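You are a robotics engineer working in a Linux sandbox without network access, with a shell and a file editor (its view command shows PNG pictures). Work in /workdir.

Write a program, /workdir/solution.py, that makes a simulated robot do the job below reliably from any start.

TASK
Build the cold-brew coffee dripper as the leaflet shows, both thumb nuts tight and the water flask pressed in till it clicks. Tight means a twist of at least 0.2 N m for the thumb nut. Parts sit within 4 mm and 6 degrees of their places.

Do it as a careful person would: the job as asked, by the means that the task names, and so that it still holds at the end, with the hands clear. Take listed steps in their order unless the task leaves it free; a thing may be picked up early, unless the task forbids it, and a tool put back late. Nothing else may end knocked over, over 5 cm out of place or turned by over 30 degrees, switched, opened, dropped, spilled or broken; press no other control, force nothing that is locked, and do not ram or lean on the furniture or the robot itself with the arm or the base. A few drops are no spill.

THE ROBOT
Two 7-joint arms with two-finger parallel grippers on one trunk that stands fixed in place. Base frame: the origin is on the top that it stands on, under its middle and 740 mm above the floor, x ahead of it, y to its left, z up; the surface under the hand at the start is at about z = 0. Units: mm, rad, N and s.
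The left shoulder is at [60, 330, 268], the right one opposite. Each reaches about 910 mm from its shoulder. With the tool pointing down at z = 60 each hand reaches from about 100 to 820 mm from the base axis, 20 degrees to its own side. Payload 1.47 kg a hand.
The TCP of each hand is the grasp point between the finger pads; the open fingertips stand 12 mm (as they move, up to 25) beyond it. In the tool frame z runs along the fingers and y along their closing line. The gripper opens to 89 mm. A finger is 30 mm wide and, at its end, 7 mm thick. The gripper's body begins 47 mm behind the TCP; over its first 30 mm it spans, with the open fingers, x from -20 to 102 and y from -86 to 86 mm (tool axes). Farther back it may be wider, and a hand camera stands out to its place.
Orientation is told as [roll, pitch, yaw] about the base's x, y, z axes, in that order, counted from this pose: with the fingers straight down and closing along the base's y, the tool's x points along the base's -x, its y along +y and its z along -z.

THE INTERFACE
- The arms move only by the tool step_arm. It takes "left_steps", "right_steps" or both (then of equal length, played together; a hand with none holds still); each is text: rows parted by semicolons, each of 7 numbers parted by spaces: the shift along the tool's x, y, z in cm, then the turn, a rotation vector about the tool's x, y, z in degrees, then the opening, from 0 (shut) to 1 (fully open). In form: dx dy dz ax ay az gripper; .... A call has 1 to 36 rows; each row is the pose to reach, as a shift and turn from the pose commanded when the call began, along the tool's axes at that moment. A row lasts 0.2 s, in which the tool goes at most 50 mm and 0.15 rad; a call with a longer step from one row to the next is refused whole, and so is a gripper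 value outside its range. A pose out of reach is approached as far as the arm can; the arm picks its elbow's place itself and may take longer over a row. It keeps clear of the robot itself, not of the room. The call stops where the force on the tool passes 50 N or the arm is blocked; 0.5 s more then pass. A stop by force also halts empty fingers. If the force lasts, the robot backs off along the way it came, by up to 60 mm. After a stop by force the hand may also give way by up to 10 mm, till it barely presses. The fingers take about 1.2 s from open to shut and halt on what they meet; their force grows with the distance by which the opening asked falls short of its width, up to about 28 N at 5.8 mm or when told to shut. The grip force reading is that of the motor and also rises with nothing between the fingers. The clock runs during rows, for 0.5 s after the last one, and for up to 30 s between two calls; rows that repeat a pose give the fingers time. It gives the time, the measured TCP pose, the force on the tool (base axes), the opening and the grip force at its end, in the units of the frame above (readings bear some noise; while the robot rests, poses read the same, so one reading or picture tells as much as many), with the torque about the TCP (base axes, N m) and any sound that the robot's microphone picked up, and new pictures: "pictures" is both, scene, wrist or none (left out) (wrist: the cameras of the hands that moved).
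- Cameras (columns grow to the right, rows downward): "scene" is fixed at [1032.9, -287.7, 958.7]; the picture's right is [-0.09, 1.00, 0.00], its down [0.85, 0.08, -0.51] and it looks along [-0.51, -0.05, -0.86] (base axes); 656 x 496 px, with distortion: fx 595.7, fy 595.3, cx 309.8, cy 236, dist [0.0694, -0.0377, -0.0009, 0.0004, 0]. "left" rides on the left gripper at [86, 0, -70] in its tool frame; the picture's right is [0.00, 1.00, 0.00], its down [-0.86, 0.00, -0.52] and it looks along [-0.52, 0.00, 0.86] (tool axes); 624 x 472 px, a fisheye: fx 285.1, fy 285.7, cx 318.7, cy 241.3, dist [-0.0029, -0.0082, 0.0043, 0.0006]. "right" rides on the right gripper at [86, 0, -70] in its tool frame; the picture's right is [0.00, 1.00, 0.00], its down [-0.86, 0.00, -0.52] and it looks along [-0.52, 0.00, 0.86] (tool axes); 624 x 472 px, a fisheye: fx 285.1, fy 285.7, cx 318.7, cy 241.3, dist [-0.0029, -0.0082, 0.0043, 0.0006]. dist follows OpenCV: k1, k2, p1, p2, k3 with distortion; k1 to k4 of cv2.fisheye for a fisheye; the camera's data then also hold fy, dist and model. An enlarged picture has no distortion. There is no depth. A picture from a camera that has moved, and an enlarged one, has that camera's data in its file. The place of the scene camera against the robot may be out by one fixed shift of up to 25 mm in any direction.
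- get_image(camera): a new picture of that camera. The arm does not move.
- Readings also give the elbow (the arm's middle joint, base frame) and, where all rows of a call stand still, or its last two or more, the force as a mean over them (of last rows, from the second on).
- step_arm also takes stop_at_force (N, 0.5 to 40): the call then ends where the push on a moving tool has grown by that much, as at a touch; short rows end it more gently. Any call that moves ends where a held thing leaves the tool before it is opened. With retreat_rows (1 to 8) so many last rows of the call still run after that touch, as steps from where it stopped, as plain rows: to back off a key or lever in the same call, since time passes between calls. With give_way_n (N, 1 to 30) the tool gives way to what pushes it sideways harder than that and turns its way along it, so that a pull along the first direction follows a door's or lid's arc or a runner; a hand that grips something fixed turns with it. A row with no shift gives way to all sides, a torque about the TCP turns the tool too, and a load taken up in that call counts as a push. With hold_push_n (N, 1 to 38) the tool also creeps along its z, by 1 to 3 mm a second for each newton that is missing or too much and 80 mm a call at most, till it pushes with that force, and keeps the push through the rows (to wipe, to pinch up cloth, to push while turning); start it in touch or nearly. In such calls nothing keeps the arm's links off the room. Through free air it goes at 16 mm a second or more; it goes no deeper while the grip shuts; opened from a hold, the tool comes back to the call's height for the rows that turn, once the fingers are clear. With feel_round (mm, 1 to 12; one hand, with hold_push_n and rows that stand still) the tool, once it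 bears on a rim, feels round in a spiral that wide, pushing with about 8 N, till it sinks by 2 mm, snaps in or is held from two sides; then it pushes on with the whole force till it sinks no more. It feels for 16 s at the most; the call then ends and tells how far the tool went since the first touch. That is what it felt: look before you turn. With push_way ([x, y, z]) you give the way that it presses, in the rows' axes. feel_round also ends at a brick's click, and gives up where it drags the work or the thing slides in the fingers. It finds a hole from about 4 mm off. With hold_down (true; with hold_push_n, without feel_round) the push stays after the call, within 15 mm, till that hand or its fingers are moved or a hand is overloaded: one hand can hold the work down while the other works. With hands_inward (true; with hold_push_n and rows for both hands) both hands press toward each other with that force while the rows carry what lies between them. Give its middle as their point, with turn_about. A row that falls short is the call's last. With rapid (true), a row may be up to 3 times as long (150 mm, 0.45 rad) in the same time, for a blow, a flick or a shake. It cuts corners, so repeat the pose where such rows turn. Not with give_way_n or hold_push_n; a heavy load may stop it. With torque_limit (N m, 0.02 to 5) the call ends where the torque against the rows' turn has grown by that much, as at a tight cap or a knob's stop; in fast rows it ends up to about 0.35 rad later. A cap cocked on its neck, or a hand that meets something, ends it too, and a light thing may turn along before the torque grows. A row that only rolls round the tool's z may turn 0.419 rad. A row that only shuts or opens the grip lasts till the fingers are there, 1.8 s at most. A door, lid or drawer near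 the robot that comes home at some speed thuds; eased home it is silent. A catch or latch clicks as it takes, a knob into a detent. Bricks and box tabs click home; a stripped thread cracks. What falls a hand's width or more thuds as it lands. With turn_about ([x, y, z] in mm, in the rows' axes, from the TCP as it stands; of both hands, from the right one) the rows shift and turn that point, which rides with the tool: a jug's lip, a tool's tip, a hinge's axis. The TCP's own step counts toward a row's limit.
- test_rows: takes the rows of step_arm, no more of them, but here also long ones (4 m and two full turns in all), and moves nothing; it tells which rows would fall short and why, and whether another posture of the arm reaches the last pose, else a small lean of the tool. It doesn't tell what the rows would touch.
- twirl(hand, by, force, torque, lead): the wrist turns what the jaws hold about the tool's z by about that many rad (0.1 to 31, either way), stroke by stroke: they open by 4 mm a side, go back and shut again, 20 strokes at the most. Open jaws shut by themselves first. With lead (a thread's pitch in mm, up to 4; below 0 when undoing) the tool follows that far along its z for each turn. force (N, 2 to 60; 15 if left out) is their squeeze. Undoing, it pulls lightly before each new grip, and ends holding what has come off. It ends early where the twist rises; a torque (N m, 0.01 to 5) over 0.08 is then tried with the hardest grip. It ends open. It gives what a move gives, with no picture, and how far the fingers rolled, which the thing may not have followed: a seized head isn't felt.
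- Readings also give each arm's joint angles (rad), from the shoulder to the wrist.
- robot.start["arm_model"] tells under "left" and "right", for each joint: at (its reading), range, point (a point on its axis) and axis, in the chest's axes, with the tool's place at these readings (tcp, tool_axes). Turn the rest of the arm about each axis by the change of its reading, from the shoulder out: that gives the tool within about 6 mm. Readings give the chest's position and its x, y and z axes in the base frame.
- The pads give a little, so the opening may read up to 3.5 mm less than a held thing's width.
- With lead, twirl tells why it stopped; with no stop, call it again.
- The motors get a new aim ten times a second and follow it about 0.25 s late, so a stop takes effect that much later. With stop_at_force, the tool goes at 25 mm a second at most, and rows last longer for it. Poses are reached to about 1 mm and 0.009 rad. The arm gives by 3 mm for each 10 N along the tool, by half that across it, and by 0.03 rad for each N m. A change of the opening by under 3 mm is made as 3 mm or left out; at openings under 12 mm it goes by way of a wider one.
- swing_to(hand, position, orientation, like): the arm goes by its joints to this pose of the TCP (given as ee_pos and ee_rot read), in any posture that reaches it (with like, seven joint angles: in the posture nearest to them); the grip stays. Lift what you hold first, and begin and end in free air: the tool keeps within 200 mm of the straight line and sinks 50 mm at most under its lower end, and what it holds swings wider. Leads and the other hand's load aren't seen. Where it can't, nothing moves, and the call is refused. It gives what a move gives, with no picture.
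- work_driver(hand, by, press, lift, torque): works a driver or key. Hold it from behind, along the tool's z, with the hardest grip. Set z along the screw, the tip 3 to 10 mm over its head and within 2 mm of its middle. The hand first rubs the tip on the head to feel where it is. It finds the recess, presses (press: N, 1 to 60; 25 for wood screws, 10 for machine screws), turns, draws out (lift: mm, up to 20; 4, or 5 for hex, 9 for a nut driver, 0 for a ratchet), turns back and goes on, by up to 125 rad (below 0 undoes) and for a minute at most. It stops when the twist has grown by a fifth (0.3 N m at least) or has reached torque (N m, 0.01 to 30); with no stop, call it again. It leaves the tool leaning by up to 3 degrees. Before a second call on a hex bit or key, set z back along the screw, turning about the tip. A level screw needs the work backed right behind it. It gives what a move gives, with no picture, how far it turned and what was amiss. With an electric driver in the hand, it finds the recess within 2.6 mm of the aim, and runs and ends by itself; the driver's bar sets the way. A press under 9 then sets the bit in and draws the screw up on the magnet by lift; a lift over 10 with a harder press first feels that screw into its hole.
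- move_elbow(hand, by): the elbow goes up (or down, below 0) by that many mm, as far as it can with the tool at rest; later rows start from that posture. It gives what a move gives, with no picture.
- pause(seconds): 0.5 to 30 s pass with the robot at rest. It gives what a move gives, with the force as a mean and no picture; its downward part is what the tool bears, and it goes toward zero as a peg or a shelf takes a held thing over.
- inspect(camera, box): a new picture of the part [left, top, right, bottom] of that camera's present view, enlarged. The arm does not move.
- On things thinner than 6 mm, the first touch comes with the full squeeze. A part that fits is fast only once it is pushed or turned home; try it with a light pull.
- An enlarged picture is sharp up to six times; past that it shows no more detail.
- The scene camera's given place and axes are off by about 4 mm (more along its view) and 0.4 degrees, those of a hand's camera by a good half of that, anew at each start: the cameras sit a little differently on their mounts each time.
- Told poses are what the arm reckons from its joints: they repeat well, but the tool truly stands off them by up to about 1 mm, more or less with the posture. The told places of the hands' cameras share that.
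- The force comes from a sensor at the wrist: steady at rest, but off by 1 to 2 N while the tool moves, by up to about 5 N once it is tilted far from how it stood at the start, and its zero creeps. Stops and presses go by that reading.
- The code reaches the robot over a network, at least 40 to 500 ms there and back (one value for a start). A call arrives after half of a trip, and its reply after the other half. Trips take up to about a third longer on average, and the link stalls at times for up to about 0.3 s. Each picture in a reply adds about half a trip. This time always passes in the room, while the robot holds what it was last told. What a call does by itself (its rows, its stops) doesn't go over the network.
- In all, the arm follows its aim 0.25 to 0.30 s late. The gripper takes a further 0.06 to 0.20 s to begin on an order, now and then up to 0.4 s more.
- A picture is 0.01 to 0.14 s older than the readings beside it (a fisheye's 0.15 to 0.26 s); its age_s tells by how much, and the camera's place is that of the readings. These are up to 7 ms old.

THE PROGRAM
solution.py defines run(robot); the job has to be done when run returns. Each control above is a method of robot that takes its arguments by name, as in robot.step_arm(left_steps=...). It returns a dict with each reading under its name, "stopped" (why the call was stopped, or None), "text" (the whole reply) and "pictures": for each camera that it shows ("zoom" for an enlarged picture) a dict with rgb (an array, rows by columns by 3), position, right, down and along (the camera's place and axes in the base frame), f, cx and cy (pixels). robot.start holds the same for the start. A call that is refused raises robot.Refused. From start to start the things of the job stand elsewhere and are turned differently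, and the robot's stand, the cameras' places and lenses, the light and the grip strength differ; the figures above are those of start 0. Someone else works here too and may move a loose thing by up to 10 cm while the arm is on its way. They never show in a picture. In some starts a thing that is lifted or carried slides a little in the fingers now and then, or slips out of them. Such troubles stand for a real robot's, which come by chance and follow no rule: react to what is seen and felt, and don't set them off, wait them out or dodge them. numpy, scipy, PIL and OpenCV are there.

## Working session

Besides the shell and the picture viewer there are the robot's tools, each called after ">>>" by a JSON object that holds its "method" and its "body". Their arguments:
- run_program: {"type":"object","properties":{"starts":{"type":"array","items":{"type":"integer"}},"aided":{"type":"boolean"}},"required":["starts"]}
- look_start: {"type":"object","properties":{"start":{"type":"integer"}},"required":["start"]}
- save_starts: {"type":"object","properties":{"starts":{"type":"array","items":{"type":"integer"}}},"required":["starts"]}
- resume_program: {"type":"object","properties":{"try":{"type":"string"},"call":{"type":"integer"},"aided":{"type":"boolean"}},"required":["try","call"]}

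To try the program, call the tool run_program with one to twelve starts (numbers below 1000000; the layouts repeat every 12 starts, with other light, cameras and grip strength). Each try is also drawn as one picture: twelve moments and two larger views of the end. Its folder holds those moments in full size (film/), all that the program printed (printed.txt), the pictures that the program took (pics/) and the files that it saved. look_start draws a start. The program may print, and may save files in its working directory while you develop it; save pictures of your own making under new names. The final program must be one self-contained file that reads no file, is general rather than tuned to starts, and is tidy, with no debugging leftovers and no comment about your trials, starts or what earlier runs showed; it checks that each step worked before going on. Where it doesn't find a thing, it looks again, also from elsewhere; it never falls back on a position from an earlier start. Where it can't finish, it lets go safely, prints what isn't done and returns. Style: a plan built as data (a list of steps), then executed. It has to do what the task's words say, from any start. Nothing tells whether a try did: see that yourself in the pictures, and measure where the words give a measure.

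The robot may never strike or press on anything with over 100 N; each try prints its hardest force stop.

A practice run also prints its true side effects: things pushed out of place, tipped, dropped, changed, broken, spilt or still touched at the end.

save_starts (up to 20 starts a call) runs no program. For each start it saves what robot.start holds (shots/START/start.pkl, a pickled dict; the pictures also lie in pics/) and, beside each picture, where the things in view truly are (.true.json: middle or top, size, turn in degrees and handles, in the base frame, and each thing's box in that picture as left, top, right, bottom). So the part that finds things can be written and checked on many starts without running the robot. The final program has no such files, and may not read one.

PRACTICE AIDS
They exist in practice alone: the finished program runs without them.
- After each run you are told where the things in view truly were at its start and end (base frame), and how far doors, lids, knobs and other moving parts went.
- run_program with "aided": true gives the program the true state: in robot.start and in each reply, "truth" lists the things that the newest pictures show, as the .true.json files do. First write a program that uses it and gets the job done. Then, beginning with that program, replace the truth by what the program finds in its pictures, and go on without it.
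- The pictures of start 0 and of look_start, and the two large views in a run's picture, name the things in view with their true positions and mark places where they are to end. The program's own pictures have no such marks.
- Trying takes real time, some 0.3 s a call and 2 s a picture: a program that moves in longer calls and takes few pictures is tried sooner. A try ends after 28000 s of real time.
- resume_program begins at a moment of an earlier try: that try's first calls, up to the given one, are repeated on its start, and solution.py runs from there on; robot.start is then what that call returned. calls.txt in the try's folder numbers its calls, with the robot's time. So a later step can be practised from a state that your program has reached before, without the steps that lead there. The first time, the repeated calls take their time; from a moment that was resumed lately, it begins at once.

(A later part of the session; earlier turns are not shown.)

>>> {"method": "run_program", "body": {"starts": [143,144,145,146,147,148,149,150,151,152,153,154]}}

```text
start 143: the program ran to its end; ended at 1569 s after 625 calls; force stops 0; side effects: none; picture: runs/038_start143/film.png
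truly, at the start (base frame, mm): stepped post middle [438.0, -184.0, 27.0], turned 56.0 degrees; stepped post middle [484.0, -138.0, 27.0], turned 56.0 degrees; small carafe middle [105.0, -212.0, 45.0], turned 21.0 degrees; wide shelf middle [509.0, -396.0, 24.0], turned -135.0 degrees; grounds glass middle [279.0, -110.0, 46.0], turned -125.0 degrees; drip sieve middle [368.0, 11.0, 31.0], turned 165.0 degrees; narrow shelf middle [587.0, -474.0, 24.0], turned -135.0 degrees; drip valve middle [135.0, 67.0, 17.0], turned 49.0 degrees; flask lid middle [79.0, -106.0, 26.0], turned -17.0 degrees; thumb nut middle [693.0, -492.0, 8.0], turned -125.0 degrees; thumb nut middle [620.0, -567.0, 8.0], turned -145.0 degrees; water flask middle [191.0, -309.0, 32.0], turned -149.0 degrees; dripper leaflet middle [349.0, -678.0, 133.0], turned 147.0 degrees; dripper plinth middle [354.0, -269.0, 30.0], turned 135.0 degrees; dripper parts board middle [396.0, -226.0, 20.0], turned 135.0 degrees
truly, at the end (base frame, mm): stepped post middle [305.0, -223.0, 142.0], turned -135.0 degrees; stepped post middle [413.0, -327.0, 142.0], turned -136.0 degrees; small carafe middle [359.0, -273.0, 84.0], turned -11.0 degrees; wide shelf middle [359.0, -275.0, 146.0], turned 136.0 degrees; grounds glass middle [359.0, -274.0, 164.0], turned -155.0 degrees; drip sieve middle [359.0, -276.0, 194.0], turned 131.0 degrees; narrow shelf middle [360.0, -275.0, 246.0], turned -44.0 degrees; drip valve middle [360.0, -274.0, 246.0], turned 132.0 degrees; flask lid middle [361.0, -273.0, 348.0], turned -91.0 degrees; thumb nut middle [306.0, -223.0, 259.0], turned -102.0 degrees; thumb nut middle [413.0, -327.0, 259.0], turned -135.0 degrees; water flask middle [360.0, -274.0, 298.0], turned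 -128.0 degrees; water filter funnel middle [-28.0, -933.0, 339.0], turned -135.0 degrees; filter jug middle [-10.0, -915.0, 235.0], turned -135.0 degrees; dripper leaflet middle [349.0, -678.0, 133.0], turned 147.0 degrees
tighten the second nut: the second nut doesn't sit right
The dripper is built.

start 144: the program ran to its end; ended at 1386 s after 598 calls; force stops 0; side effects: none; picture: runs/038_start144/film.png
truly, at the start (base frame, mm): stepped post middle [438.0, -184.0, 27.0], turned 51.0 degrees; stepped post middle [484.0, -138.0, 27.0], turned 51.0 degrees; small carafe middle [196.0, -309.0, 44.0], turned 161.0 degrees; wide shelf middle [509.0, -396.0, 24.0], turned -135.0 degrees; grounds glass middle [225.0, -95.0, 46.0], turned 175.0 degrees; drip sieve middle [378.0, 0.0, 31.0], turned -56.0 degrees; narrow shelf middle [587.0, -474.0, 24.0], turned -135.0 degrees; drip valve middle [170.0, -218.0, 34.0], turned -98.0 degrees; flask lid middle [77.0, -112.0, 26.0], turned 15.0 degrees; thumb nut middle [709.0, -375.0, 19.0], turned -100.0 degrees; thumb nut middle [697.0, -249.0, 8.0], turned 62.0 degrees; water flask middle [200.0, 70.0, 40.0], turned -165.0 degrees; dripper leaflet middle [377.0, -683.0, 133.0], turned 137.0 degrees; dripper parts board middle [396.0, -226.0, 20.0], turned 135.0 degrees; dripper plinth middle [354.0, -269.0, 30.0], turned 135.0 degrees
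truly, at the end (base frame, mm): stepped post middle [407.0, -322.0, 142.0], turned -138.0 degrees; stepped post middle [300.0, -215.0, 142.0], turned -136.0 degrees; small carafe middle [354.0, -268.0, 84.0], turned -121.0 degrees; wide shelf middle [354.0, -269.0, 146.0], turned 135.0 degrees; grounds glass middle [354.0, -268.0, 164.0], turned 130.0 degrees; drip sieve middle [354.0, -268.0, 194.0], turned -86.0 degrees; narrow shelf middle [354.0, -269.0, 246.0], turned -44.0 degrees; drip valve middle [354.0, -269.0, 246.0], turned -7.0 degrees; flask lid middle [355.0, -269.0, 348.0], turned -75.0 degrees; thumb nut middle [407.0, -322.0, 259.0], turned -112.0 degrees; thumb nut middle [300.0, -215.0, 259.0], turned 50.0 degrees; water flask middle [354.0, -269.0, 298.0], turned 4.0 degrees; filter jug middle [-10.0, -915.0, 235.0], turned -135.0 degrees; dripper leaflet middle [377.0, -683.0, 133.0], turned 137.0 degrees
set in the carafe: the carafe has moved
set in the carafe: the carafe has moved
set in the carafe: the carafe has moved
The dripper is built.

start 145: the program ran to its end; ended at 1300 s after 609 calls; force stops 0; side effects: none; picture: runs/038_start145/film.png
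truly, at the start (base frame, mm): stepped post middle [438.0, -184.0, 27.0], turned 51.0 degrees; stepped post middle [484.0, -138.0, 27.0], turned 51.0 degrees; small carafe middle [127.0, -230.0, 45.0], turned -125.0 degrees; wide shelf middle [509.0, -396.0, 24.0], turned -135.0 degrees; grounds glass middle [262.0, -85.0, 46.0], turned 135.0 degrees; drip sieve middle [185.0, -153.0, 31.0], turned -174.0 degrees; narrow shelf middle [587.0, -474.0, 24.0], turned -135.0 degrees; drip valve middle [246.0, 11.0, 34.0], turned -59.0 degrees; flask lid middle [113.0, -85.0, 26.0], turned 135.0 degrees; thumb nut middle [450.0, -20.0, 8.0], turned 45.0 degrees; thumb nut middle [629.0, -232.0, 19.0], turned 2.0 degrees; water flask middle [328.0, -30.0, 40.0], turned 175.0 degrees; dripper leaflet middle [402.0, -713.0, 133.0], turned 140.0 degrees; dripper parts board middle [396.0, -226.0, 20.0], turned 135.0 degrees; dripper plinth middle [354.0, -269.0, 30.0], turned 135.0 degrees
truly, at the end (base frame, mm): stepped post middle [407.0, -322.0, 142.0], turned -138.0 degrees; stepped post middle [300.0, -216.0, 142.0], turned -137.0 degrees; small carafe middle [354.0, -269.0, 84.0], turned -154.0 degrees; wide shelf middle [354.0, -269.0, 146.0], turned 135.0 degrees; grounds glass middle [354.0, -269.0, 164.0], turned 136.0 degrees; drip sieve middle [356.0, -268.0, 194.0], turned -144.0 degrees; narrow shelf middle [354.0, -268.0, 246.0], turned -45.0 degrees; drip valve middle [354.0, -269.0, 246.0], turned -73.0 degrees; flask lid middle [354.0, -270.0, 348.0], turned 75.0 degrees; thumb nut middle [407.0, -322.0, 259.0], turned 4.0 degrees; thumb nut middle [301.0, -215.0, 259.0], turned -16.0 degrees; water flask middle [354.0, -269.0, 298.0], turned 26.0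 degrees; water filter funnel middle [-28.0, -933.0, 339.0], turned -135.0 degrees; filter jug middle [-10.0, -915.0, 235.0], turned -135.0 degrees; dripper leaflet middle [402.0, -713.0, 133.0], turned 140.0 degrees
The dripper is built.

start 146: the program ran to its end; ended at 1455 s after 589 calls; force stops 0; side effects: none; picture: runs/038_start146/film.png
truly, at the start (base frame, mm): stepped post middle [438.0, -184.0, 27.0], turned 52.0 degrees; stepped post middle [484.0, -138.0, 27.0], turned 52.0 degrees; small carafe middle [83.0, -130.0, 50.0], turned 120.0 degrees; wide shelf middle [509.0, -396.0, 24.0], turned -135.0 degrees; grounds glass middle [203.0, 93.0, 46.0], turned 11.0 degrees; drip sieve middle [456.0, -25.0, 27.0], turned -176.0 degrees; narrow shelf middle [587.0, -474.0, 24.0], turned -135.0 degrees; drip valve middle [356.0, 86.0, 17.0], turned 23.0 degrees; flask lid middle [149.0, -45.0, 26.0], turned 82.0 degrees; thumb nut middle [371.0, -424.0, 19.0], turned -159.0 degrees; thumb nut middle [718.0, -283.0, 8.0], turned -159.0 degrees; water flask middle [178.0, -292.0, 32.0], turned -112.0 degrees; dripper leaflet middle [388.0, -686.0, 133.0], turned 137.0 degrees; dripper plinth middle [354.0, -269.0, 30.0], turned 135.0 degrees; dripper parts board middle [396.0, -226.0, 20.0], turned 135.0 degrees
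truly, at the end (base frame, mm): stepped post middle [407.0, -322.0, 142.0], turned -137.0 degrees; stepped post middle [300.0, -215.0, 142.0], turned -136.0 degrees; small carafe middle [353.0, -268.0, 84.0], turned 154.0 degrees; wide shelf middle [354.0, -268.0, 146.0], turned 135.0 degrees; grounds glass middle [355.0, -269.0, 164.0], turned -64.0 degrees; drip sieve middle [356.0, -267.0, 194.0], turned 156.0 degrees; narrow shelf middle [354.0, -268.0, 246.0], turned -45.0 degrees; drip valve middle [354.0, -268.0, 246.0], turned -171.0 degrees; flask lid middle [355.0, -268.0, 348.0], turned 37.0 degrees; thumb nut middle [407.0, -322.0, 259.0], turned -161.0 degrees; thumb nut middle [300.0, -215.0, 259.0], turned -154.0 degrees; water flask middle [354.0, -268.0, 298.0], turned 0.0 degrees; filter jug middle [-10.0, -915.0, 235.0], turned -135.0 degrees; dripper leaflet middle [388.0, -686.0, 133.0], turned 137.0 degrees
The dripper is built.

start 147: the program ran to its end; ended at 1440 s after 596 calls; force stops 0; side effects: none; picture: runs/038_start147/film.png
truly, at the start (base frame, mm): stepped post middle [438.0, -184.0, 27.0], turned 53.0 degrees; stepped post middle [484.0, -138.0, 27.0], turned 53.0 degrees; small carafe middle [165.0, -144.0, 50.0], turned -52.0 degrees; wide shelf middle [509.0, -396.0, 24.0], turned -135.0 degrees; grounds glass middle [334.0, -28.0, 46.0], turned 79.0 degrees; drip sieve middle [403.0, 32.0, 26.0], turned 128.0 degrees; narrow shelf middle [587.0, -474.0, 24.0], turned -135.0 degrees; drip valve middle [91.0, -181.0, 23.0], turned -117.0 degrees; flask lid middle [185.0, 123.0, 20.0], turned -166.0 degrees; thumb nut middle [704.0, -268.0, 8.0], turned 178.0 degrees; thumb nut middle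 [516.0, -89.0, 11.0], turned 130.0 degrees; water flask middle [208.0, -67.0, 40.0], turned 134.0 degrees; dripper leaflet middle [376.0, -657.0, 133.0], turned 135.0 degrees; dripper parts board middle [396.0, -226.0, 20.0], turned 135.0 degrees; dripper plinth middle [354.0, -269.0, 30.0], turned 135.0 degrees
truly, at the end (base frame, mm): stepped post middle [407.0, -322.0, 142.0], turned -137.0 degrees; stepped post middle [300.0, -216.0, 142.0], turned -135.0 degrees; small carafe middle [354.0, -269.0, 84.0], turned -52.0 degrees; wide shelf middle [353.0, -269.0, 146.0], turned 135.0 degrees; grounds glass middle [354.0, -269.0, 164.0], turned 20.0 degrees; drip sieve middle [354.0, -268.0, 194.0], turned 99.0 degrees; narrow shelf middle [354.0, -268.0, 246.0], turned -45.0 degrees; drip valve middle [354.0, -268.0, 246.0], turned -72.0 degrees; flask lid middle [354.0, -268.0, 348.0], turned 132.0 degrees; thumb nut middle [300.0, -215.0, 259.0], turned 161.0 degrees; thumb nut middle [407.0, -322.0, 259.0], turned 88.0 degrees; water flask middle [354.0, -268.0, 298.0], turned 72.0 degrees; water filter funnel middle [-28.0, -933.0, 339.0], turned -135.0 degrees; filter jug middle [-10.0, -915.0, 235.0], turned -135.0 degrees; dripper leaflet middle [376.0, -657.0, 133.0], turned 135.0 degrees
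The dripper is built.

start 148: the program ran to its end; ended at 1471 s after 622 calls; force stops 0; side effects: none; picture: runs/038_start148/film.png
truly, at the start (base frame, mm): stepped post middle [438.0, -184.0, 27.0], turned 57.0 degrees; stepped post middle [484.0, -138.0, 27.0], turned 57.0 degrees; small carafe middle [116.0, -227.0, 44.0], turned -127.0 degrees; wide shelf middle [509.0, -396.0, 24.0], turned -135.0 degrees; grounds glass middle [274.0, -109.0, 46.0], turned -136.0 degrees; drip sieve middle [368.0, 2.0, 31.0], turned -92.0 degrees; narrow shelf middle [587.0, -474.0, 24.0], turned -135.0 degrees; drip valve middle [177.0, 117.0, 23.0], turned 128.0 degrees; flask lid middle [113.0, -85.0, 26.0], turned 135.0 degrees; thumb nut middle [708.0, -371.0, 19.0], turned -97.0 degrees; thumb nut middle [714.0, -457.0, 8.0], turned 50.0 degrees; water flask middle [197.0, -146.0, 40.0], turned -146.0 degrees; dripper leaflet middle [404.0, -712.0, 133.0], turned 123.0 degrees; dripper plinth middle [354.0, -269.0, 30.0], turned 135.0 degrees; dripper parts board middle [396.0, -226.0, 20.0], turned 135.0 degrees
truly, at the end (base frame, mm): stepped post middle [300.0, -215.0, 142.0], turned -136.0 degrees; stepped post middle [407.0, -322.0, 142.0], turned -137.0 degrees; small carafe middle [353.0, -268.0, 84.0], turned -158.0 degrees; wide shelf middle [354.0, -268.0, 146.0], turned 135.0 degrees; grounds glass middle [355.0, -268.0, 164.0], turned -151.0 degrees; drip sieve middle [356.0, -267.0, 194.0], turned -122.0 degrees; narrow shelf middle [354.0, -268.0, 246.0], turned -45.0 degrees; drip valve middle [354.0, -267.0, 246.0], turned 68.0 degrees; flask lid middle [353.0, -267.0, 348.0], turned 75.0 degrees; thumb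 nut middle [300.0, -215.0, 259.0], turned -75.0 degrees; thumb nut middle [407.0, -322.0, 259.0], turned 46.0 degrees; water flask middle [354.0, -267.0, 298.0], turned 53.0 degrees; water filter funnel middle [-28.0, -933.0, 339.0], turned -135.0 degrees; filter jug middle [-10.0, -915.0, 235.0], turned -135.0 degrees; dripper leaflet middle [404.0, -712.0, 133.0], turned 123.0 degrees
set in the first nut: the thumb nut slipped out of the fingers
The dripper is built.

start 149: the program ran to its end; ended at 1516 s after 693 calls; force stops 0; side effects: none; picture: runs/038_start149/film.png
truly, at the start (base frame, mm): stepped post middle [438.0, -184.0, 27.0], turned 48.0 degrees; stepped post middle [484.0, -138.0, 27.0], turned 48.0 degrees; small carafe middle [190.0, -343.0, 28.0], turned -36.0 degrees; wide shelf middle [509.0, -396.0, 24.0], turned -135.0 degrees; grounds glass middle [284.0, -90.0, 46.0], turned 23.0 degrees; drip sieve middle [160.0, 96.0, 25.0], turned -120.0 degrees; narrow shelf middle [587.0, -474.0, 24.0], turned -135.0 degrees; drip valve middle [204.0, 48.0, 28.0], turned 110.0 degrees; flask lid middle [88.0, -186.0, 21.0], turned -43.0 degrees; thumb nut middle [474.0, -68.0, 19.0], turned 70.0 degrees; thumb nut middle [343.0, -407.0, 19.0], turned -152.0 degrees; water flask middle [134.0, 13.0, 40.0], turned 144.0 degrees; dripper leaflet middle [355.0, -697.0, 133.0], turned 121.0 degrees; dripper plinth middle [354.0, -269.0, 30.0], turned 135.0 degrees; dripper parts board middle [396.0, -226.0, 20.0], turned 135.0 degrees
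truly, at the end (base frame, mm): stepped post middle [301.0, -216.0, 142.0], turned -136.0 degrees; stepped post middle [407.0, -322.0, 142.0], turned -138.0 degrees; small carafe middle [354.0, -267.0, 84.0], turned -38.0 degrees; wide shelf middle [354.0, -269.0, 146.0], turned 135.0 degrees; grounds glass middle [354.0, -269.0, 164.0], turned -6.0 degrees; drip sieve middle [355.0, -269.0, 194.0], turned -45.0 degrees; narrow shelf middle [354.0, -269.0, 246.0], turned -44.0 degrees; drip valve middle [355.0, -270.0, 246.0], turned -156.0 degrees; flask lid middle [354.0, -270.0, 348.0], turned 1.0 degrees; thumb nut middle [301.0, -216.0, 259.0], turned 44.0 degrees; thumb nut middle [406.0, -322.0, 259.0], turned -149.0 degrees; water flask middle [355.0, -270.0, 298.0], turned 125.0 degrees; water filter funnel middle [-28.0, -933.0, 339.0], turned -135.0 degrees; filter jug middle [-10.0, -915.0, 235.0], turned -135.0 degrees; dripper leaflet middle [355.0, -697.0, 133.0], turned 121.0 degrees
set in the carafe: the carafe didn't stay where it was put
set in the grounds glass: the grounds glass isn't where it was
set in the narrow shelf: the narrow shelf slipped out of the fingers
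The dripper is built.

start 150: the program ran to its end; ended at 1430 s after 636 calls; force stops 0; side effects: none; picture: runs/038_start150/film.png
truly, at the start (base frame, mm): stepped post middle [438.0, -184.0, 27.0], turned 48.0 degrees; stepped post middle [484.0, -138.0, 27.0], turned 48.0 degrees; small carafe middle [365.0, -20.0, 50.0], turned 44.0 degrees; wide shelf middle [509.0, -396.0, 24.0], turned -135.0 degrees; grounds glass middle [246.0, -96.0, 46.0], turned -102.0 degrees; drip sieve middle [211.0, 93.0, 31.0], turned -66.0 degrees; narrow shelf middle [587.0, -474.0, 24.0], turned -135.0 degrees; drip valve middle [120.0, -72.0, 34.0], turned -10.0 degrees; flask lid middle [71.0, -160.0, 22.0], turned -39.0 degrees; thumb nut middle [646.0, -245.0, 19.0], turned -39.0 degrees; thumb nut middle [712.0, -287.0, 12.0], turned 155.0 degrees; water flask middle [167.0, -241.0, 40.0], turned -116.0 degrees; dripper leaflet middle [440.0, -704.0, 133.0], turned 137.0 degrees; dripper plinth middle [354.0, -269.0, 30.0], turned 135.0 degrees; dripper parts board middle [396.0, -226.0, 20.0], turned 135.0 degrees
truly, at the end (base frame, mm): stepped post middle [300.0, -216.0, 142.0], turned -136.0 degrees; stepped post middle [407.0, -322.0, 142.0], turned -138.0 degrees; small carafe middle [354.0, -268.0, 84.0], turned -1.0 degrees; wide shelf middle [354.0, -269.0, 146.0], turned 135.0 degrees; grounds glass middle [355.0, -268.0, 164.0], turned -129.0 degrees; drip sieve middle [356.0, -268.0, 194.0], turned -129.0 degrees; narrow shelf middle [354.0, -269.0, 246.0], turned -45.0 degrees; drip valve middle [354.0, -269.0, 246.0], turned -85.0 degrees; flask lid middle [354.0, -269.0, 348.0], turned 36.0 degrees; thumb nut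 middle [300.0, -216.0, 259.0], turned -47.0 degrees; thumb nut middle [407.0, -322.0, 259.0], turned -73.0 degrees; water flask middle [354.0, -269.0, 298.0], turned -61.0 degrees; filter jug middle [-10.0, -915.0, 235.0], turned -135.0 degrees
The dripper is built.

start 151: the program ran to its end; ended at 1527 s after 600 calls; force stops 0; side effects: none; picture: runs/038_start151/film.png
truly, at the start (base frame, mm): stepped post middle [438.0, -184.0, 27.0], turned 50.0 degrees; stepped post middle [484.0, -138.0, 27.0], turned 50.0 degrees; small carafe middle [208.0, -191.0, 50.0], turned 4.0 degrees; wide shelf middle [509.0, -396.0, 24.0], turned -135.0 degrees; grounds glass middle [262.0, -49.0, 46.0], turned 153.0 degrees; drip sieve middle [126.0, -122.0, 31.0], turned -61.0 degrees; narrow shelf middle [587.0, -474.0, 24.0], turned -135.0 degrees; drip valve middle [173.0, 101.0, 23.0], turned -108.0 degrees; flask lid middle [98.0, -206.0, 17.0], turned 50.0 degrees; thumb nut middle [586.0, -156.0, 8.0], turned -168.0 degrees; thumb nut middle [627.0, -201.0, 11.0], turned 152.0 degrees; water flask middle [123.0, 7.0, 40.0], turned -89.0 degrees; dripper leaflet middle [392.0, -665.0, 133.0], turned 137.0 degrees; dripper plinth middle [354.0, -269.0, 30.0], turned 135.0 degrees; dripper parts board middle [396.0, -226.0, 20.0], turned 135.0 degrees
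truly, at the end (base frame, mm): stepped post middle [407.0, -322.0, 142.0], turned -137.0 degrees; stepped post middle [300.0, -215.0, 142.0], turned -137.0 degrees; small carafe middle [354.0, -268.0, 84.0], turned -41.0 degrees; wide shelf middle [354.0, -269.0, 146.0], turned 135.0 degrees; grounds glass middle [354.0, -269.0, 164.0], turned 108.0 degrees; drip sieve middle [356.0, -268.0, 194.0], turned -46.0 degrees; narrow shelf middle [354.0, -268.0, 246.0], turned -45.0 degrees; drip valve middle [355.0, -268.0, 246.0], turned -168.0 degrees; flask lid middle [354.0, -268.0, 348.0], turned 95.0 degrees; thumb nut middle [407.0, -322.0, 259.0], turned -166.0 degrees; thumb nut middle [300.0, -215.0, 259.0], turned 144.0 degrees; water flask middle [355.0, -268.0, 298.0], turned 133.0 degrees; filter jug middle [-10.0, -915.0, 235.0], turned -135.0 degrees; dripper leaflet middle [392.0, -665.0, 133.0], turned 137.0 degrees
set in the flask: the flask has moved
The dripper is built.

start 152: the program ran to its end; ended at 1504 s after 631 calls; force stops 0; side effects: none; picture: runs/038_start152/film.png
truly, at the start (base frame, mm): stepped post middle [438.0, -184.0, 27.0], turned 53.0 degrees; stepped post middle [484.0, -138.0, 27.0], turned 53.0 degrees; small carafe middle [178.0, -286.0, 45.0], turned -22.0 degrees; wide shelf middle [509.0, -396.0, 24.0], turned -135.0 degrees; grounds glass middle [234.0, -169.0, 46.0], turned 165.0 degrees; drip sieve middle [130.0, 48.0, 27.0], turned 14.0 degrees; narrow shelf middle [587.0, -474.0, 24.0], turned -135.0 degrees; drip valve middle [83.0, -175.0, 23.0], turned 176.0 degrees; flask lid middle [212.0, 96.0, 26.0], turned 147.0 degrees; thumb nut middle [507.0, -81.0, 11.0], turned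 122.0 degrees; thumb nut middle [767.0, -332.0, 8.0], turned 25.0 degrees; water flask middle [250.0, 9.0, 40.0], turned -169.0 degrees; dripper leaflet middle [368.0, -650.0, 133.0], turned 144.0 degrees; dripper parts board middle [396.0, -226.0, 20.0], turned 135.0 degrees; dripper plinth middle [354.0, -269.0, 30.0], turned 135.0 degrees
truly, at the end (base frame, mm): stepped post middle [301.0, -216.0, 142.0], turned -136.0 degrees; stepped post middle [407.0, -322.0, 142.0], turned -138.0 degrees; small carafe middle [354.0, -269.0, 84.0], turned 55.0 degrees; wide shelf middle [354.0, -269.0, 146.0], turned 135.0 degrees; grounds glass middle [355.0, -269.0, 164.0], turned 152.0 degrees; drip sieve middle [356.0, -269.0, 194.0], turned 56.0 degrees; narrow shelf middle [354.0, -268.0, 246.0], turned -45.0 degrees; drip valve middle [354.0, -267.0, 246.0], turned -158.0 degrees; flask lid middle [355.0, -268.0, 348.0], turned 102.0 degrees; thumb nut middle [407.0, -322.0, 259.0], turned 85.0 degrees; thumb nut middle [301.0, -216.0, 259.0], turned 32.0 degrees; water flask middle [354.0, -267.0, 298.0], turned 65.0 degrees; water filter funnel middle [-28.0, -933.0, 339.0], turned -135.0 degrees; filter jug middle [-10.0, -915.0, 235.0], turned -135.0 degrees; dripper leaflet middle [368.0, -650.0, 133.0], turned 144.0 degrees
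set in the valve: the valve slipped out of the fingers
The dripper is built.

start 153: the program ran to its end; ended at 1854 s after 764 calls; force stops 0; side effects: none; picture: runs/038_start153/film.png
truly, at the start (base frame, mm): stepped post middle [438.0, -184.0, 27.0], turned 55.0 degrees; stepped post middle [484.0, -138.0, 27.0], turned 55.0 degrees; small carafe middle [137.0, -255.0, 42.0], turned -99.0 degrees; wide shelf middle [509.0, -396.0, 24.0], turned -135.0 degrees; grounds glass middle [157.0, 156.0, 28.0], turned 46.0 degrees; drip sieve middle [340.0, 29.0, 31.0], turned 12.0 degrees; narrow shelf middle [587.0, -474.0, 24.0], turned -135.0 degrees; drip valve middle [255.0, 9.0, 34.0], turned -139.0 degrees; flask lid middle [78.0, -183.0, 20.0], turned -169.0 degrees; thumb nut middle [774.0, -427.0, 8.0], turned 11.0 degrees; thumb nut middle [607.0, -149.0, 8.0], turned 83.0 degrees; water flask middle [306.0, -76.0, 40.0], turned -53.0 degrees; dripper plinth middle [354.0, -269.0, 30.0], turned 135.0 degrees; dripper parts board middle [396.0, -226.0, 20.0], turned 135.0 degrees; dripper leaflet middle [348.0, -666.0, 133.0], turned 140.0 degrees
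truly, at the end (base frame, mm): stepped post middle [407.0, -322.0, 142.0], turned -137.0 degrees; stepped post middle [300.0, -216.0, 142.0], turned -137.0 degrees; small carafe middle [354.0, -268.0, 84.0], turned -100.0 degrees; wide shelf middle [353.0, -269.0, 146.0], turned 135.0 degrees; grounds glass middle [353.0, -270.0, 164.0], turned -133.0 degrees; drip sieve middle [355.0, -271.0, 194.0], turned -17.0 degrees; narrow shelf middle [354.0, -268.0, 246.0], turned -45.0 degrees; drip valve middle [353.0, -269.0, 246.0], turned 100.0 degrees; flask lid middle [354.0, -269.0, 348.0], turned -154.0 degrees; thumb nut middle [407.0, -322.0, 259.0], turned -3.0 degrees; thumb nut middle [300.0, -216.0, 259.0], turned -152.0 degrees; water flask middle [353.0, -269.0, 298.0], turned 80.0 degrees; water filter funnel middle [-28.0, -933.0, 339.0], turned -135.0 degrees; dripper leaflet middle [348.0, -666.0, 133.0], turned 140.0 degrees; filter jug middle [-10.0, -915.0, 235.0], turned -135.0 degrees
set in the wide shelf: the wide shelf slipped out of the fingers
The dripper is built.

start 154: the program ran to its end; ended at 1311 s after 579 calls; force stops 0; side effects: none; picture: runs/038_start154/film.png
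truly, at the start (base frame, mm): stepped post middle [438.0, -184.0, 27.0], turned 58.0 degrees; stepped post middle [484.0, -138.0, 27.0], turned 58.0 degrees; small carafe middle [210.0, -170.0, 50.0], turned -126.0 degrees; wide shelf middle [509.0, -396.0, 24.0], turned -135.0 degrees; grounds glass middle [331.0, 0.0, 46.0], turned -36.0 degrees; drip sieve middle [172.0, 92.0, 27.0], turned -72.0 degrees; narrow shelf middle [587.0, -474.0, 24.0], turned -135.0 degrees; drip valve middle [330.0, 96.0, 23.0], turned -34.0 degrees; flask lid middle [163.0, -252.0, 22.0], turned 40.0 degrees; thumb nut middle [673.0, -348.0, 19.0], turned -8.0 degrees; thumb nut middle [722.0, -411.0, 19.0], turned 24.0 degrees; water flask middle [117.0, -101.0, 40.0], turned 134.0 degrees; dripper leaflet middle [343.0, -680.0, 133.0], turned 135.0 degrees; dripper plinth middle [354.0, -269.0, 30.0], turned 135.0 degrees; dripper parts board middle [396.0, -226.0, 20.0], turned 135.0 degrees
truly, at the end (base frame, mm): stepped post middle [300.0, -216.0, 142.0], turned -137.0 degrees; stepped post middle [407.0, -322.0, 142.0], turned -137.0 degrees; small carafe middle [355.0, -269.0, 84.0], turned -113.0 degrees; wide shelf middle [354.0, -269.0, 146.0], turned 135.0 degrees; grounds glass middle [354.0, -269.0, 164.0], turned -80.0 degrees; drip sieve middle [356.0, -268.0, 194.0], turned 19.0 degrees; narrow shelf middle [353.0, -268.0, 246.0], turned -45.0 degrees; drip valve middle [354.0, -268.0, 246.0], turned 44.0 degrees; flask lid middle [354.0, -268.0, 348.0], turned 116.0 degrees; thumb nut middle [300.0, -216.0, 259.0], turned -11.0 degrees; thumb nut middle [407.0, -322.0, 259.0], turned 30.0 degrees; water flask middle [354.0, -268.0, 298.0], turned 121.0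 degrees; dripper leaflet middle [343.0, -680.0, 133.0], turned 135.0 degrees; filter jug middle [-10.0, -915.0, 235.0], turned -135.0 degrees
set in the carafe: the carafe has moved
set in the carafe: the carafe has moved
The dripper is built.
```

```bash
cd /workdir && cmp solution.py dev/final_038.py && echo same; ls runs/038_start143 runs/038_start143/film; cat runs/038_start143/printed.txt; wc -l runs/038_start143/calls.txt; sed -n 1,12p runs/038_start143/calls.txt | cut -c1-250
```

```text
same
runs/038_start143:
calls.txt
film
film.png
pics
printed.txt
solution.py

runs/038_start143/film:
00_0s.png
01_33s.png
02_85s.png
03_120s.png
04_180s.png
05_327s.png
06_457s.png
07_696s.png
08_826s.png
09_1023s.png
10_1357s.png
11_1569s.png
tighten the second nut: the second nut doesn't sit right
The dripper is built.
625 runs/038_start143/calls.txt
1 3.3 s step_arm
2 5.2 s swing_to
3 7.1 s swing_to
4 9.6 s swing_to
5 11.4 s swing_to
6 13.2 s swing_to
7 14.6 s pause
8 15.1 s get_image
9 17.2 s swing_to
10 19.0 s swing_to
11 20.8 s swing_to
12 22.6 s swing_to
```

View /workdir/runs/038_start143/film.png

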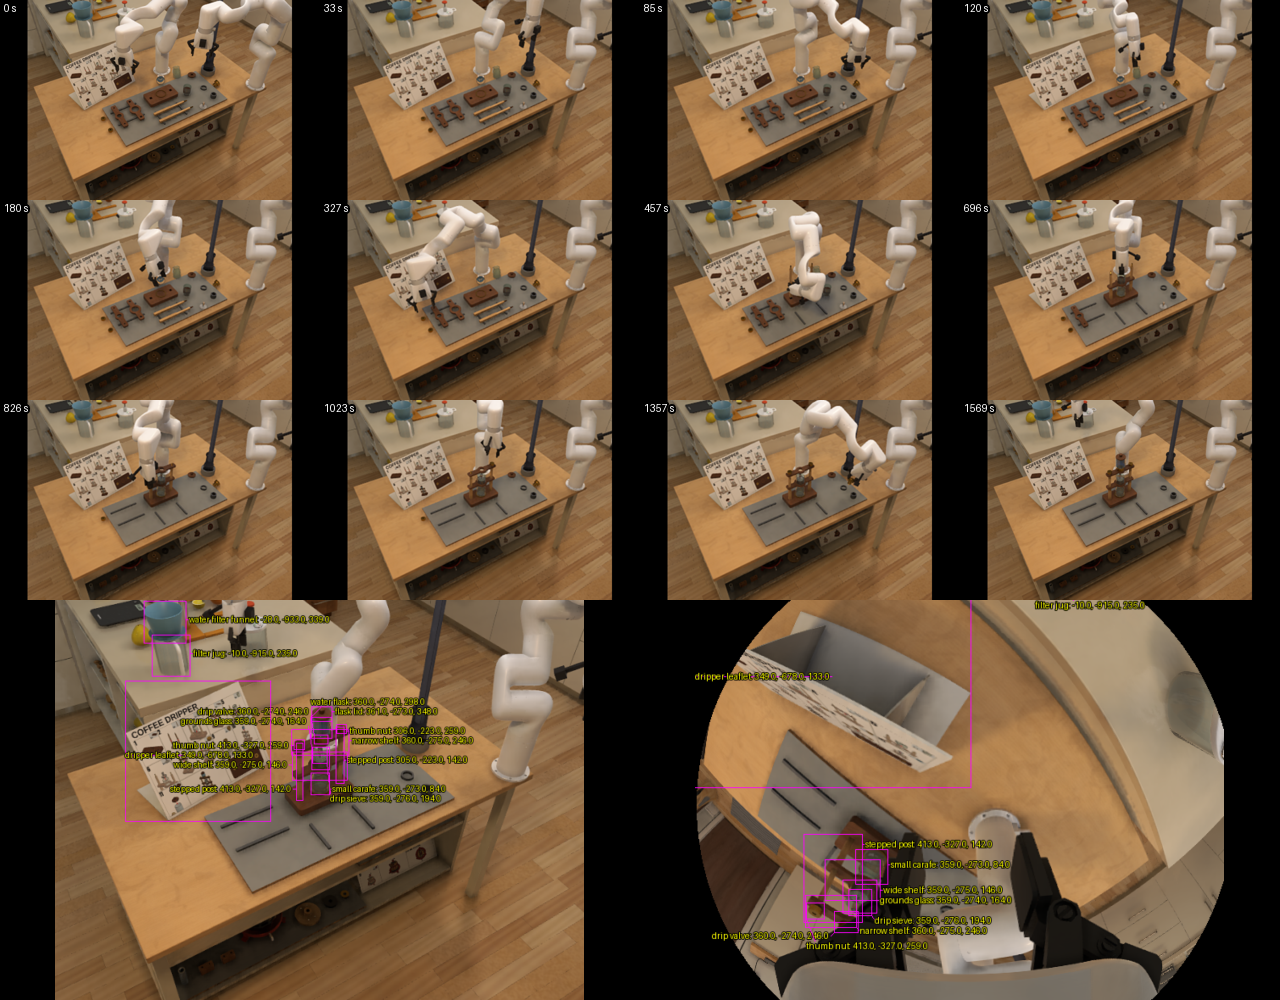

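```bash
cd /workdir && grep -n "twirl" runs/038_start143/calls.txt | tr '\n' ';'; echo; awk '$2>840 && $2<1250' runs/038_start143/calls.txt | awk '{printf "%s:%s:%s ", $1,$2,$4}'; echo; ls runs/038_start143/pics | grep png | tail -70 | tr '\n' ' '
```

```text
414:414 907.4 s twirl;416:416 971.7 s twirl;418:418 1017.4 s twirl;449:449 1104.1 s twirl;477:477 1221.1 s twirl;479:479 1280.5 s twirl;491:491 1311.9 s twirl;
412:840.2:step_arm 413:843.5:step_arm 414:907.4:twirl 415:908.6:step_arm 416:971.7:twirl 417:972.9:step_arm 418:1017.4:twirl 419:1018.8:step_arm 420:1022.1:step_arm 421:1023.4:pause 422:1023.8:inspect 423:1027.4:swing_to 424:1028.8:pause 425:1029.2:inspect 426:1031.3:step_arm 427:1032.7:pause 428:1033.1:inspect 429:1036.1:step_arm 430:1038.1:step_arm 431:1041.0:step_arm 432:1042.4:pause 433:1042.8:inspect 434:1044.9:swing_to 435:1046.8:swing_to 436:1048.2:pause 437:1048.6:inspect 438:1051.0:swing_to 439:1052.4:pause 440:1052.8:inspect 441:1055.9:step_arm 442:1057.4:pause 443:1057.9:inspect 444:1060.0:step_arm 445:1061.4:pause 446:1061.8:inspect 447:1063.6:step_arm 448:1066.8:step_arm 449:1104.1:twirl 450:1107.2:step_arm 451:1110.5:step_arm 452:1111.9:pause 453:1112.3:inspect 454:1116.4:step_arm 455:1118.5:swing_to 456:1120.5:swing_to 457:1122.0:pause 458:1122.4:inspect 459:1124.4:swing_to 460:1126.1:swing_to 461:1127.7:swing_to 462:1129.4:swing_to 463:1131.0:swing_to 464:1132.7:swing_to 465:1134.4:swing_to 466:1136.0:swing_to 467:1137.4:pause 468:1137.8:inspect 469:1144.3:step_arm 470:1145.7:swing_to 471:1147.1:pause 472:1147.5:inspect 473:1149.8:step_arm 474:1151.2:pause 475:1151.6:inspect 476:1154.7:step_arm 477:1221.1:twirl 478:1222.2:step_arm 
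345_zoom.png 351_zoom.png 354_zoom.png 359_zoom.png 365_zoom.png 368_zoom.png 371_zoom.png 377_zoom.png 383_zoom.png 386_zoom.png 391_zoom.png 395_zoom.png 398_zoom.png 401_zoom.png 408_zoom.png 412_zoom.png 415_zoom.png 420_zoom.png 425_zoom.png 429_zoom.png 432_zoom.png 438_zoom.png 442_zoom.png 445_zoom.png 450_zoom.png 455_zoom.png 458_zoom.png 461_zoom.png 475_zoom.png 478_zoom.png 481_zoom.png 486_zoom.png 490_zoom.png 493_zoom.png 496_zoom.png 499_zoom.png 507_zoom.png 512_zoom.png 522_zoom.png 526_zoom.png 529_zoom.png 539_zoom.png 542_zoom.png 545_zoom.png 551_zoom.png 555_zoom.png 558_zoom.png 563_zoom.png 570_zoom.png 573_zoom.png 576_zoom.png 582_zoom.png 589_zoom.png 599_zoom.png 612_zoom.png 615_zoom.png 620_zoom.png 626_zoom.png 629_zoom.png 632_zoom.png 638_zoom.png 643_zoom.png 646_zoom.png 656_zoom.png 659_zoom.png 664_zoom.png 668_zoom.png 671_zoom.png 674_zoom.png 680_zoom.png 
```

```bash
cd /workdir && grep -n "doesn't sit right" solution.py; grep -n "^def \|^class \|^    def " solution.py | sed -n '150,300p'
```

```text
2471:            raise Setback(f"the {step.part} doesn't sit right")
1410:    def risks(self, arm, joints):
1418:    def can_swing(self, arm, start, end, margin, bounds):
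1427:    def waypoints(self, arm, goal):
1439:    def route(self, arm, goal, direct, margin):
1447:    def route_within(self, arm, goal, direct, margin, bounds):
1474:    def vantage(self, arm, point, distance, rise, bearing, ignored=()):
1498:def escapes(side, joints):
1510:def legs(arm, start, end, bend):
1526:def tightness(room):
1530:def way_out(poses, passing, ending, least):
1542:class Setback(Exception):
1547:class Lost(Setback):
1552:class Knock(Setback):
1556:class NoWay(Setback):
1560:class Astray(Setback):
1563:    def __init__(self, body, message):
1568:class Arm:
1571:    def __init__(self, side, start):
1583:    def note(self, reply):
1591:    def hold(self, body, pose):
1594:    def rows(self, poses):
1603:class Rig:
1606:    def __init__(self, robot, bodies):
1614:    def call(self, control, **arguments):
1626:    def settle(self):
1630:    def step(self, arm, poses, **options):
1638:    def glide(self, arm, pose, pace=20.0, **options):
1648:    def open(self, arm, gap):
1652:    def withdraw(self, arm, gap=None):
1660:    def hop(self, arm, joints):
1673:    def swing(self, arm, goal):
1690:    def park(self, arm):
1694:    def view(self, camera, picture):
1706:    def picture(self, camera):
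1710:    def prospect(self, camera):
1718:    def close_up(self, camera, points):
1744:def with_axis_across(grip, kind):
1753:def grip_belief(arm, play, tip):
1761:def loose_belief(kind, pose, play, rise):
1766:def flat_belief(pose, play):
1770:def yaw_of(direction):
1774:def levelled(pose):
1778:def leaning_through(pose, hole, clearance=1.0):
1785:def distinctness(kind, pose, views):
1791:def around(body, margin):
1797:class Scout:
1800:    def __init__(self, rig):
1803:    def dripper(self):
1806:    def blinds(self, *ignored):
1809:    def aim(self, arm, point, distance, rise, bearing, ignored=()):
1821:    def lookout(self, point, distance, rise, bearing, ignored=()):
1832:    def calibrate(self, arm, play):
1847:    def tune(self, camera, views):
1857:    def prepare(self, arm):
1862:    def height(self):
1865:    def move_dripper(self, pose):
1869:    def measure(self, body, views, poses, plays):
1881:    def track(self, view, body):
1889:    def track_held(self, view, arm):
1903:    def track_dripper(self, views, near, plays=PLAYS):
1921:    def close_views(self, body):
1933:    def examine(self, body):
1949:class Searcher(Scout):
1952:    def find_plinth(self, views, known, spots):
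1958:    def overview(self):
1980:    def tour(self, stations, distance=320):
1985:    def rounds(self):
1994:    def settle_board(self, views):
2006:    def confirm(self, kind, poses):
2020:    def gather(self, kinds, views, poll, doubt=0):
2037:    def search(self, kinds, views):
2049:    def survey(self, kinds):
2059:    def seek(self, kind, poses, near):
2069:    def seek_dripper(self):
2084:def differs(a, b, distance, angle):
2088:def has_slid(arm, grip):
2094:def over(arm, seat, height):
2103:def height_over(arm, seat):
2107:class Hands:
2110:    def __init__(self, rig, scout):
2115:    def approach(self, body, visit):
2135:    def sees_in_hand(self, arm, view=None):
2138:    def look_in_hand(self, arm, view=None):
2143:    def pick(self, body, visit, entry=0.0):
2160:    def descend(self, arm, seat, gate):
2167:    def release(self, arm, visit):
2173:    def carry(self, arm, seats):
2184:    def put_down(self, arm, seats):
2199:    def resting_places(self, body):
2204:    def put_aside(self, arm):
2212:    def stopovers(self, body, goal, axial):
2220:    def relay(self, body, entry, groups):
2236:class Survey:
2244:class Fit:
2256:    def title(self):
2261:class Tighten:
2270:class Press:
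2283:class Builder:
2286:    def __init__(self, robot, plan):
2298:    def carry_out(self):
2322:    def clear_hands(self):
2332:    def recover(self, step):
2350:    def stand_clear(self):
2358:    def survey(self, step):
2362:    def seat(self, step):
2368:    def loose(self):
2371:    def depth(self, step, body, within=15):
2376:    def misfit(self, step, body, rest):
2382:    def fetch(self, step):
2400:    def line_up(self, arm, step, grip, height, plays):
2418:    def sink(self, arm, step):
2438:    def insert(self, arm, step):
2457:    def verify(self, arm, step, body, rest):
2473:    def install(self, step):
2488:    def adopt(self, step, body, rest):
2495:    def reach(self, body, tool):
2504:    def run_down(self, arm, torque, way):
2521:    def tighten(self, step):
2544:    def press(self, step):
2586:def run(robot):
```

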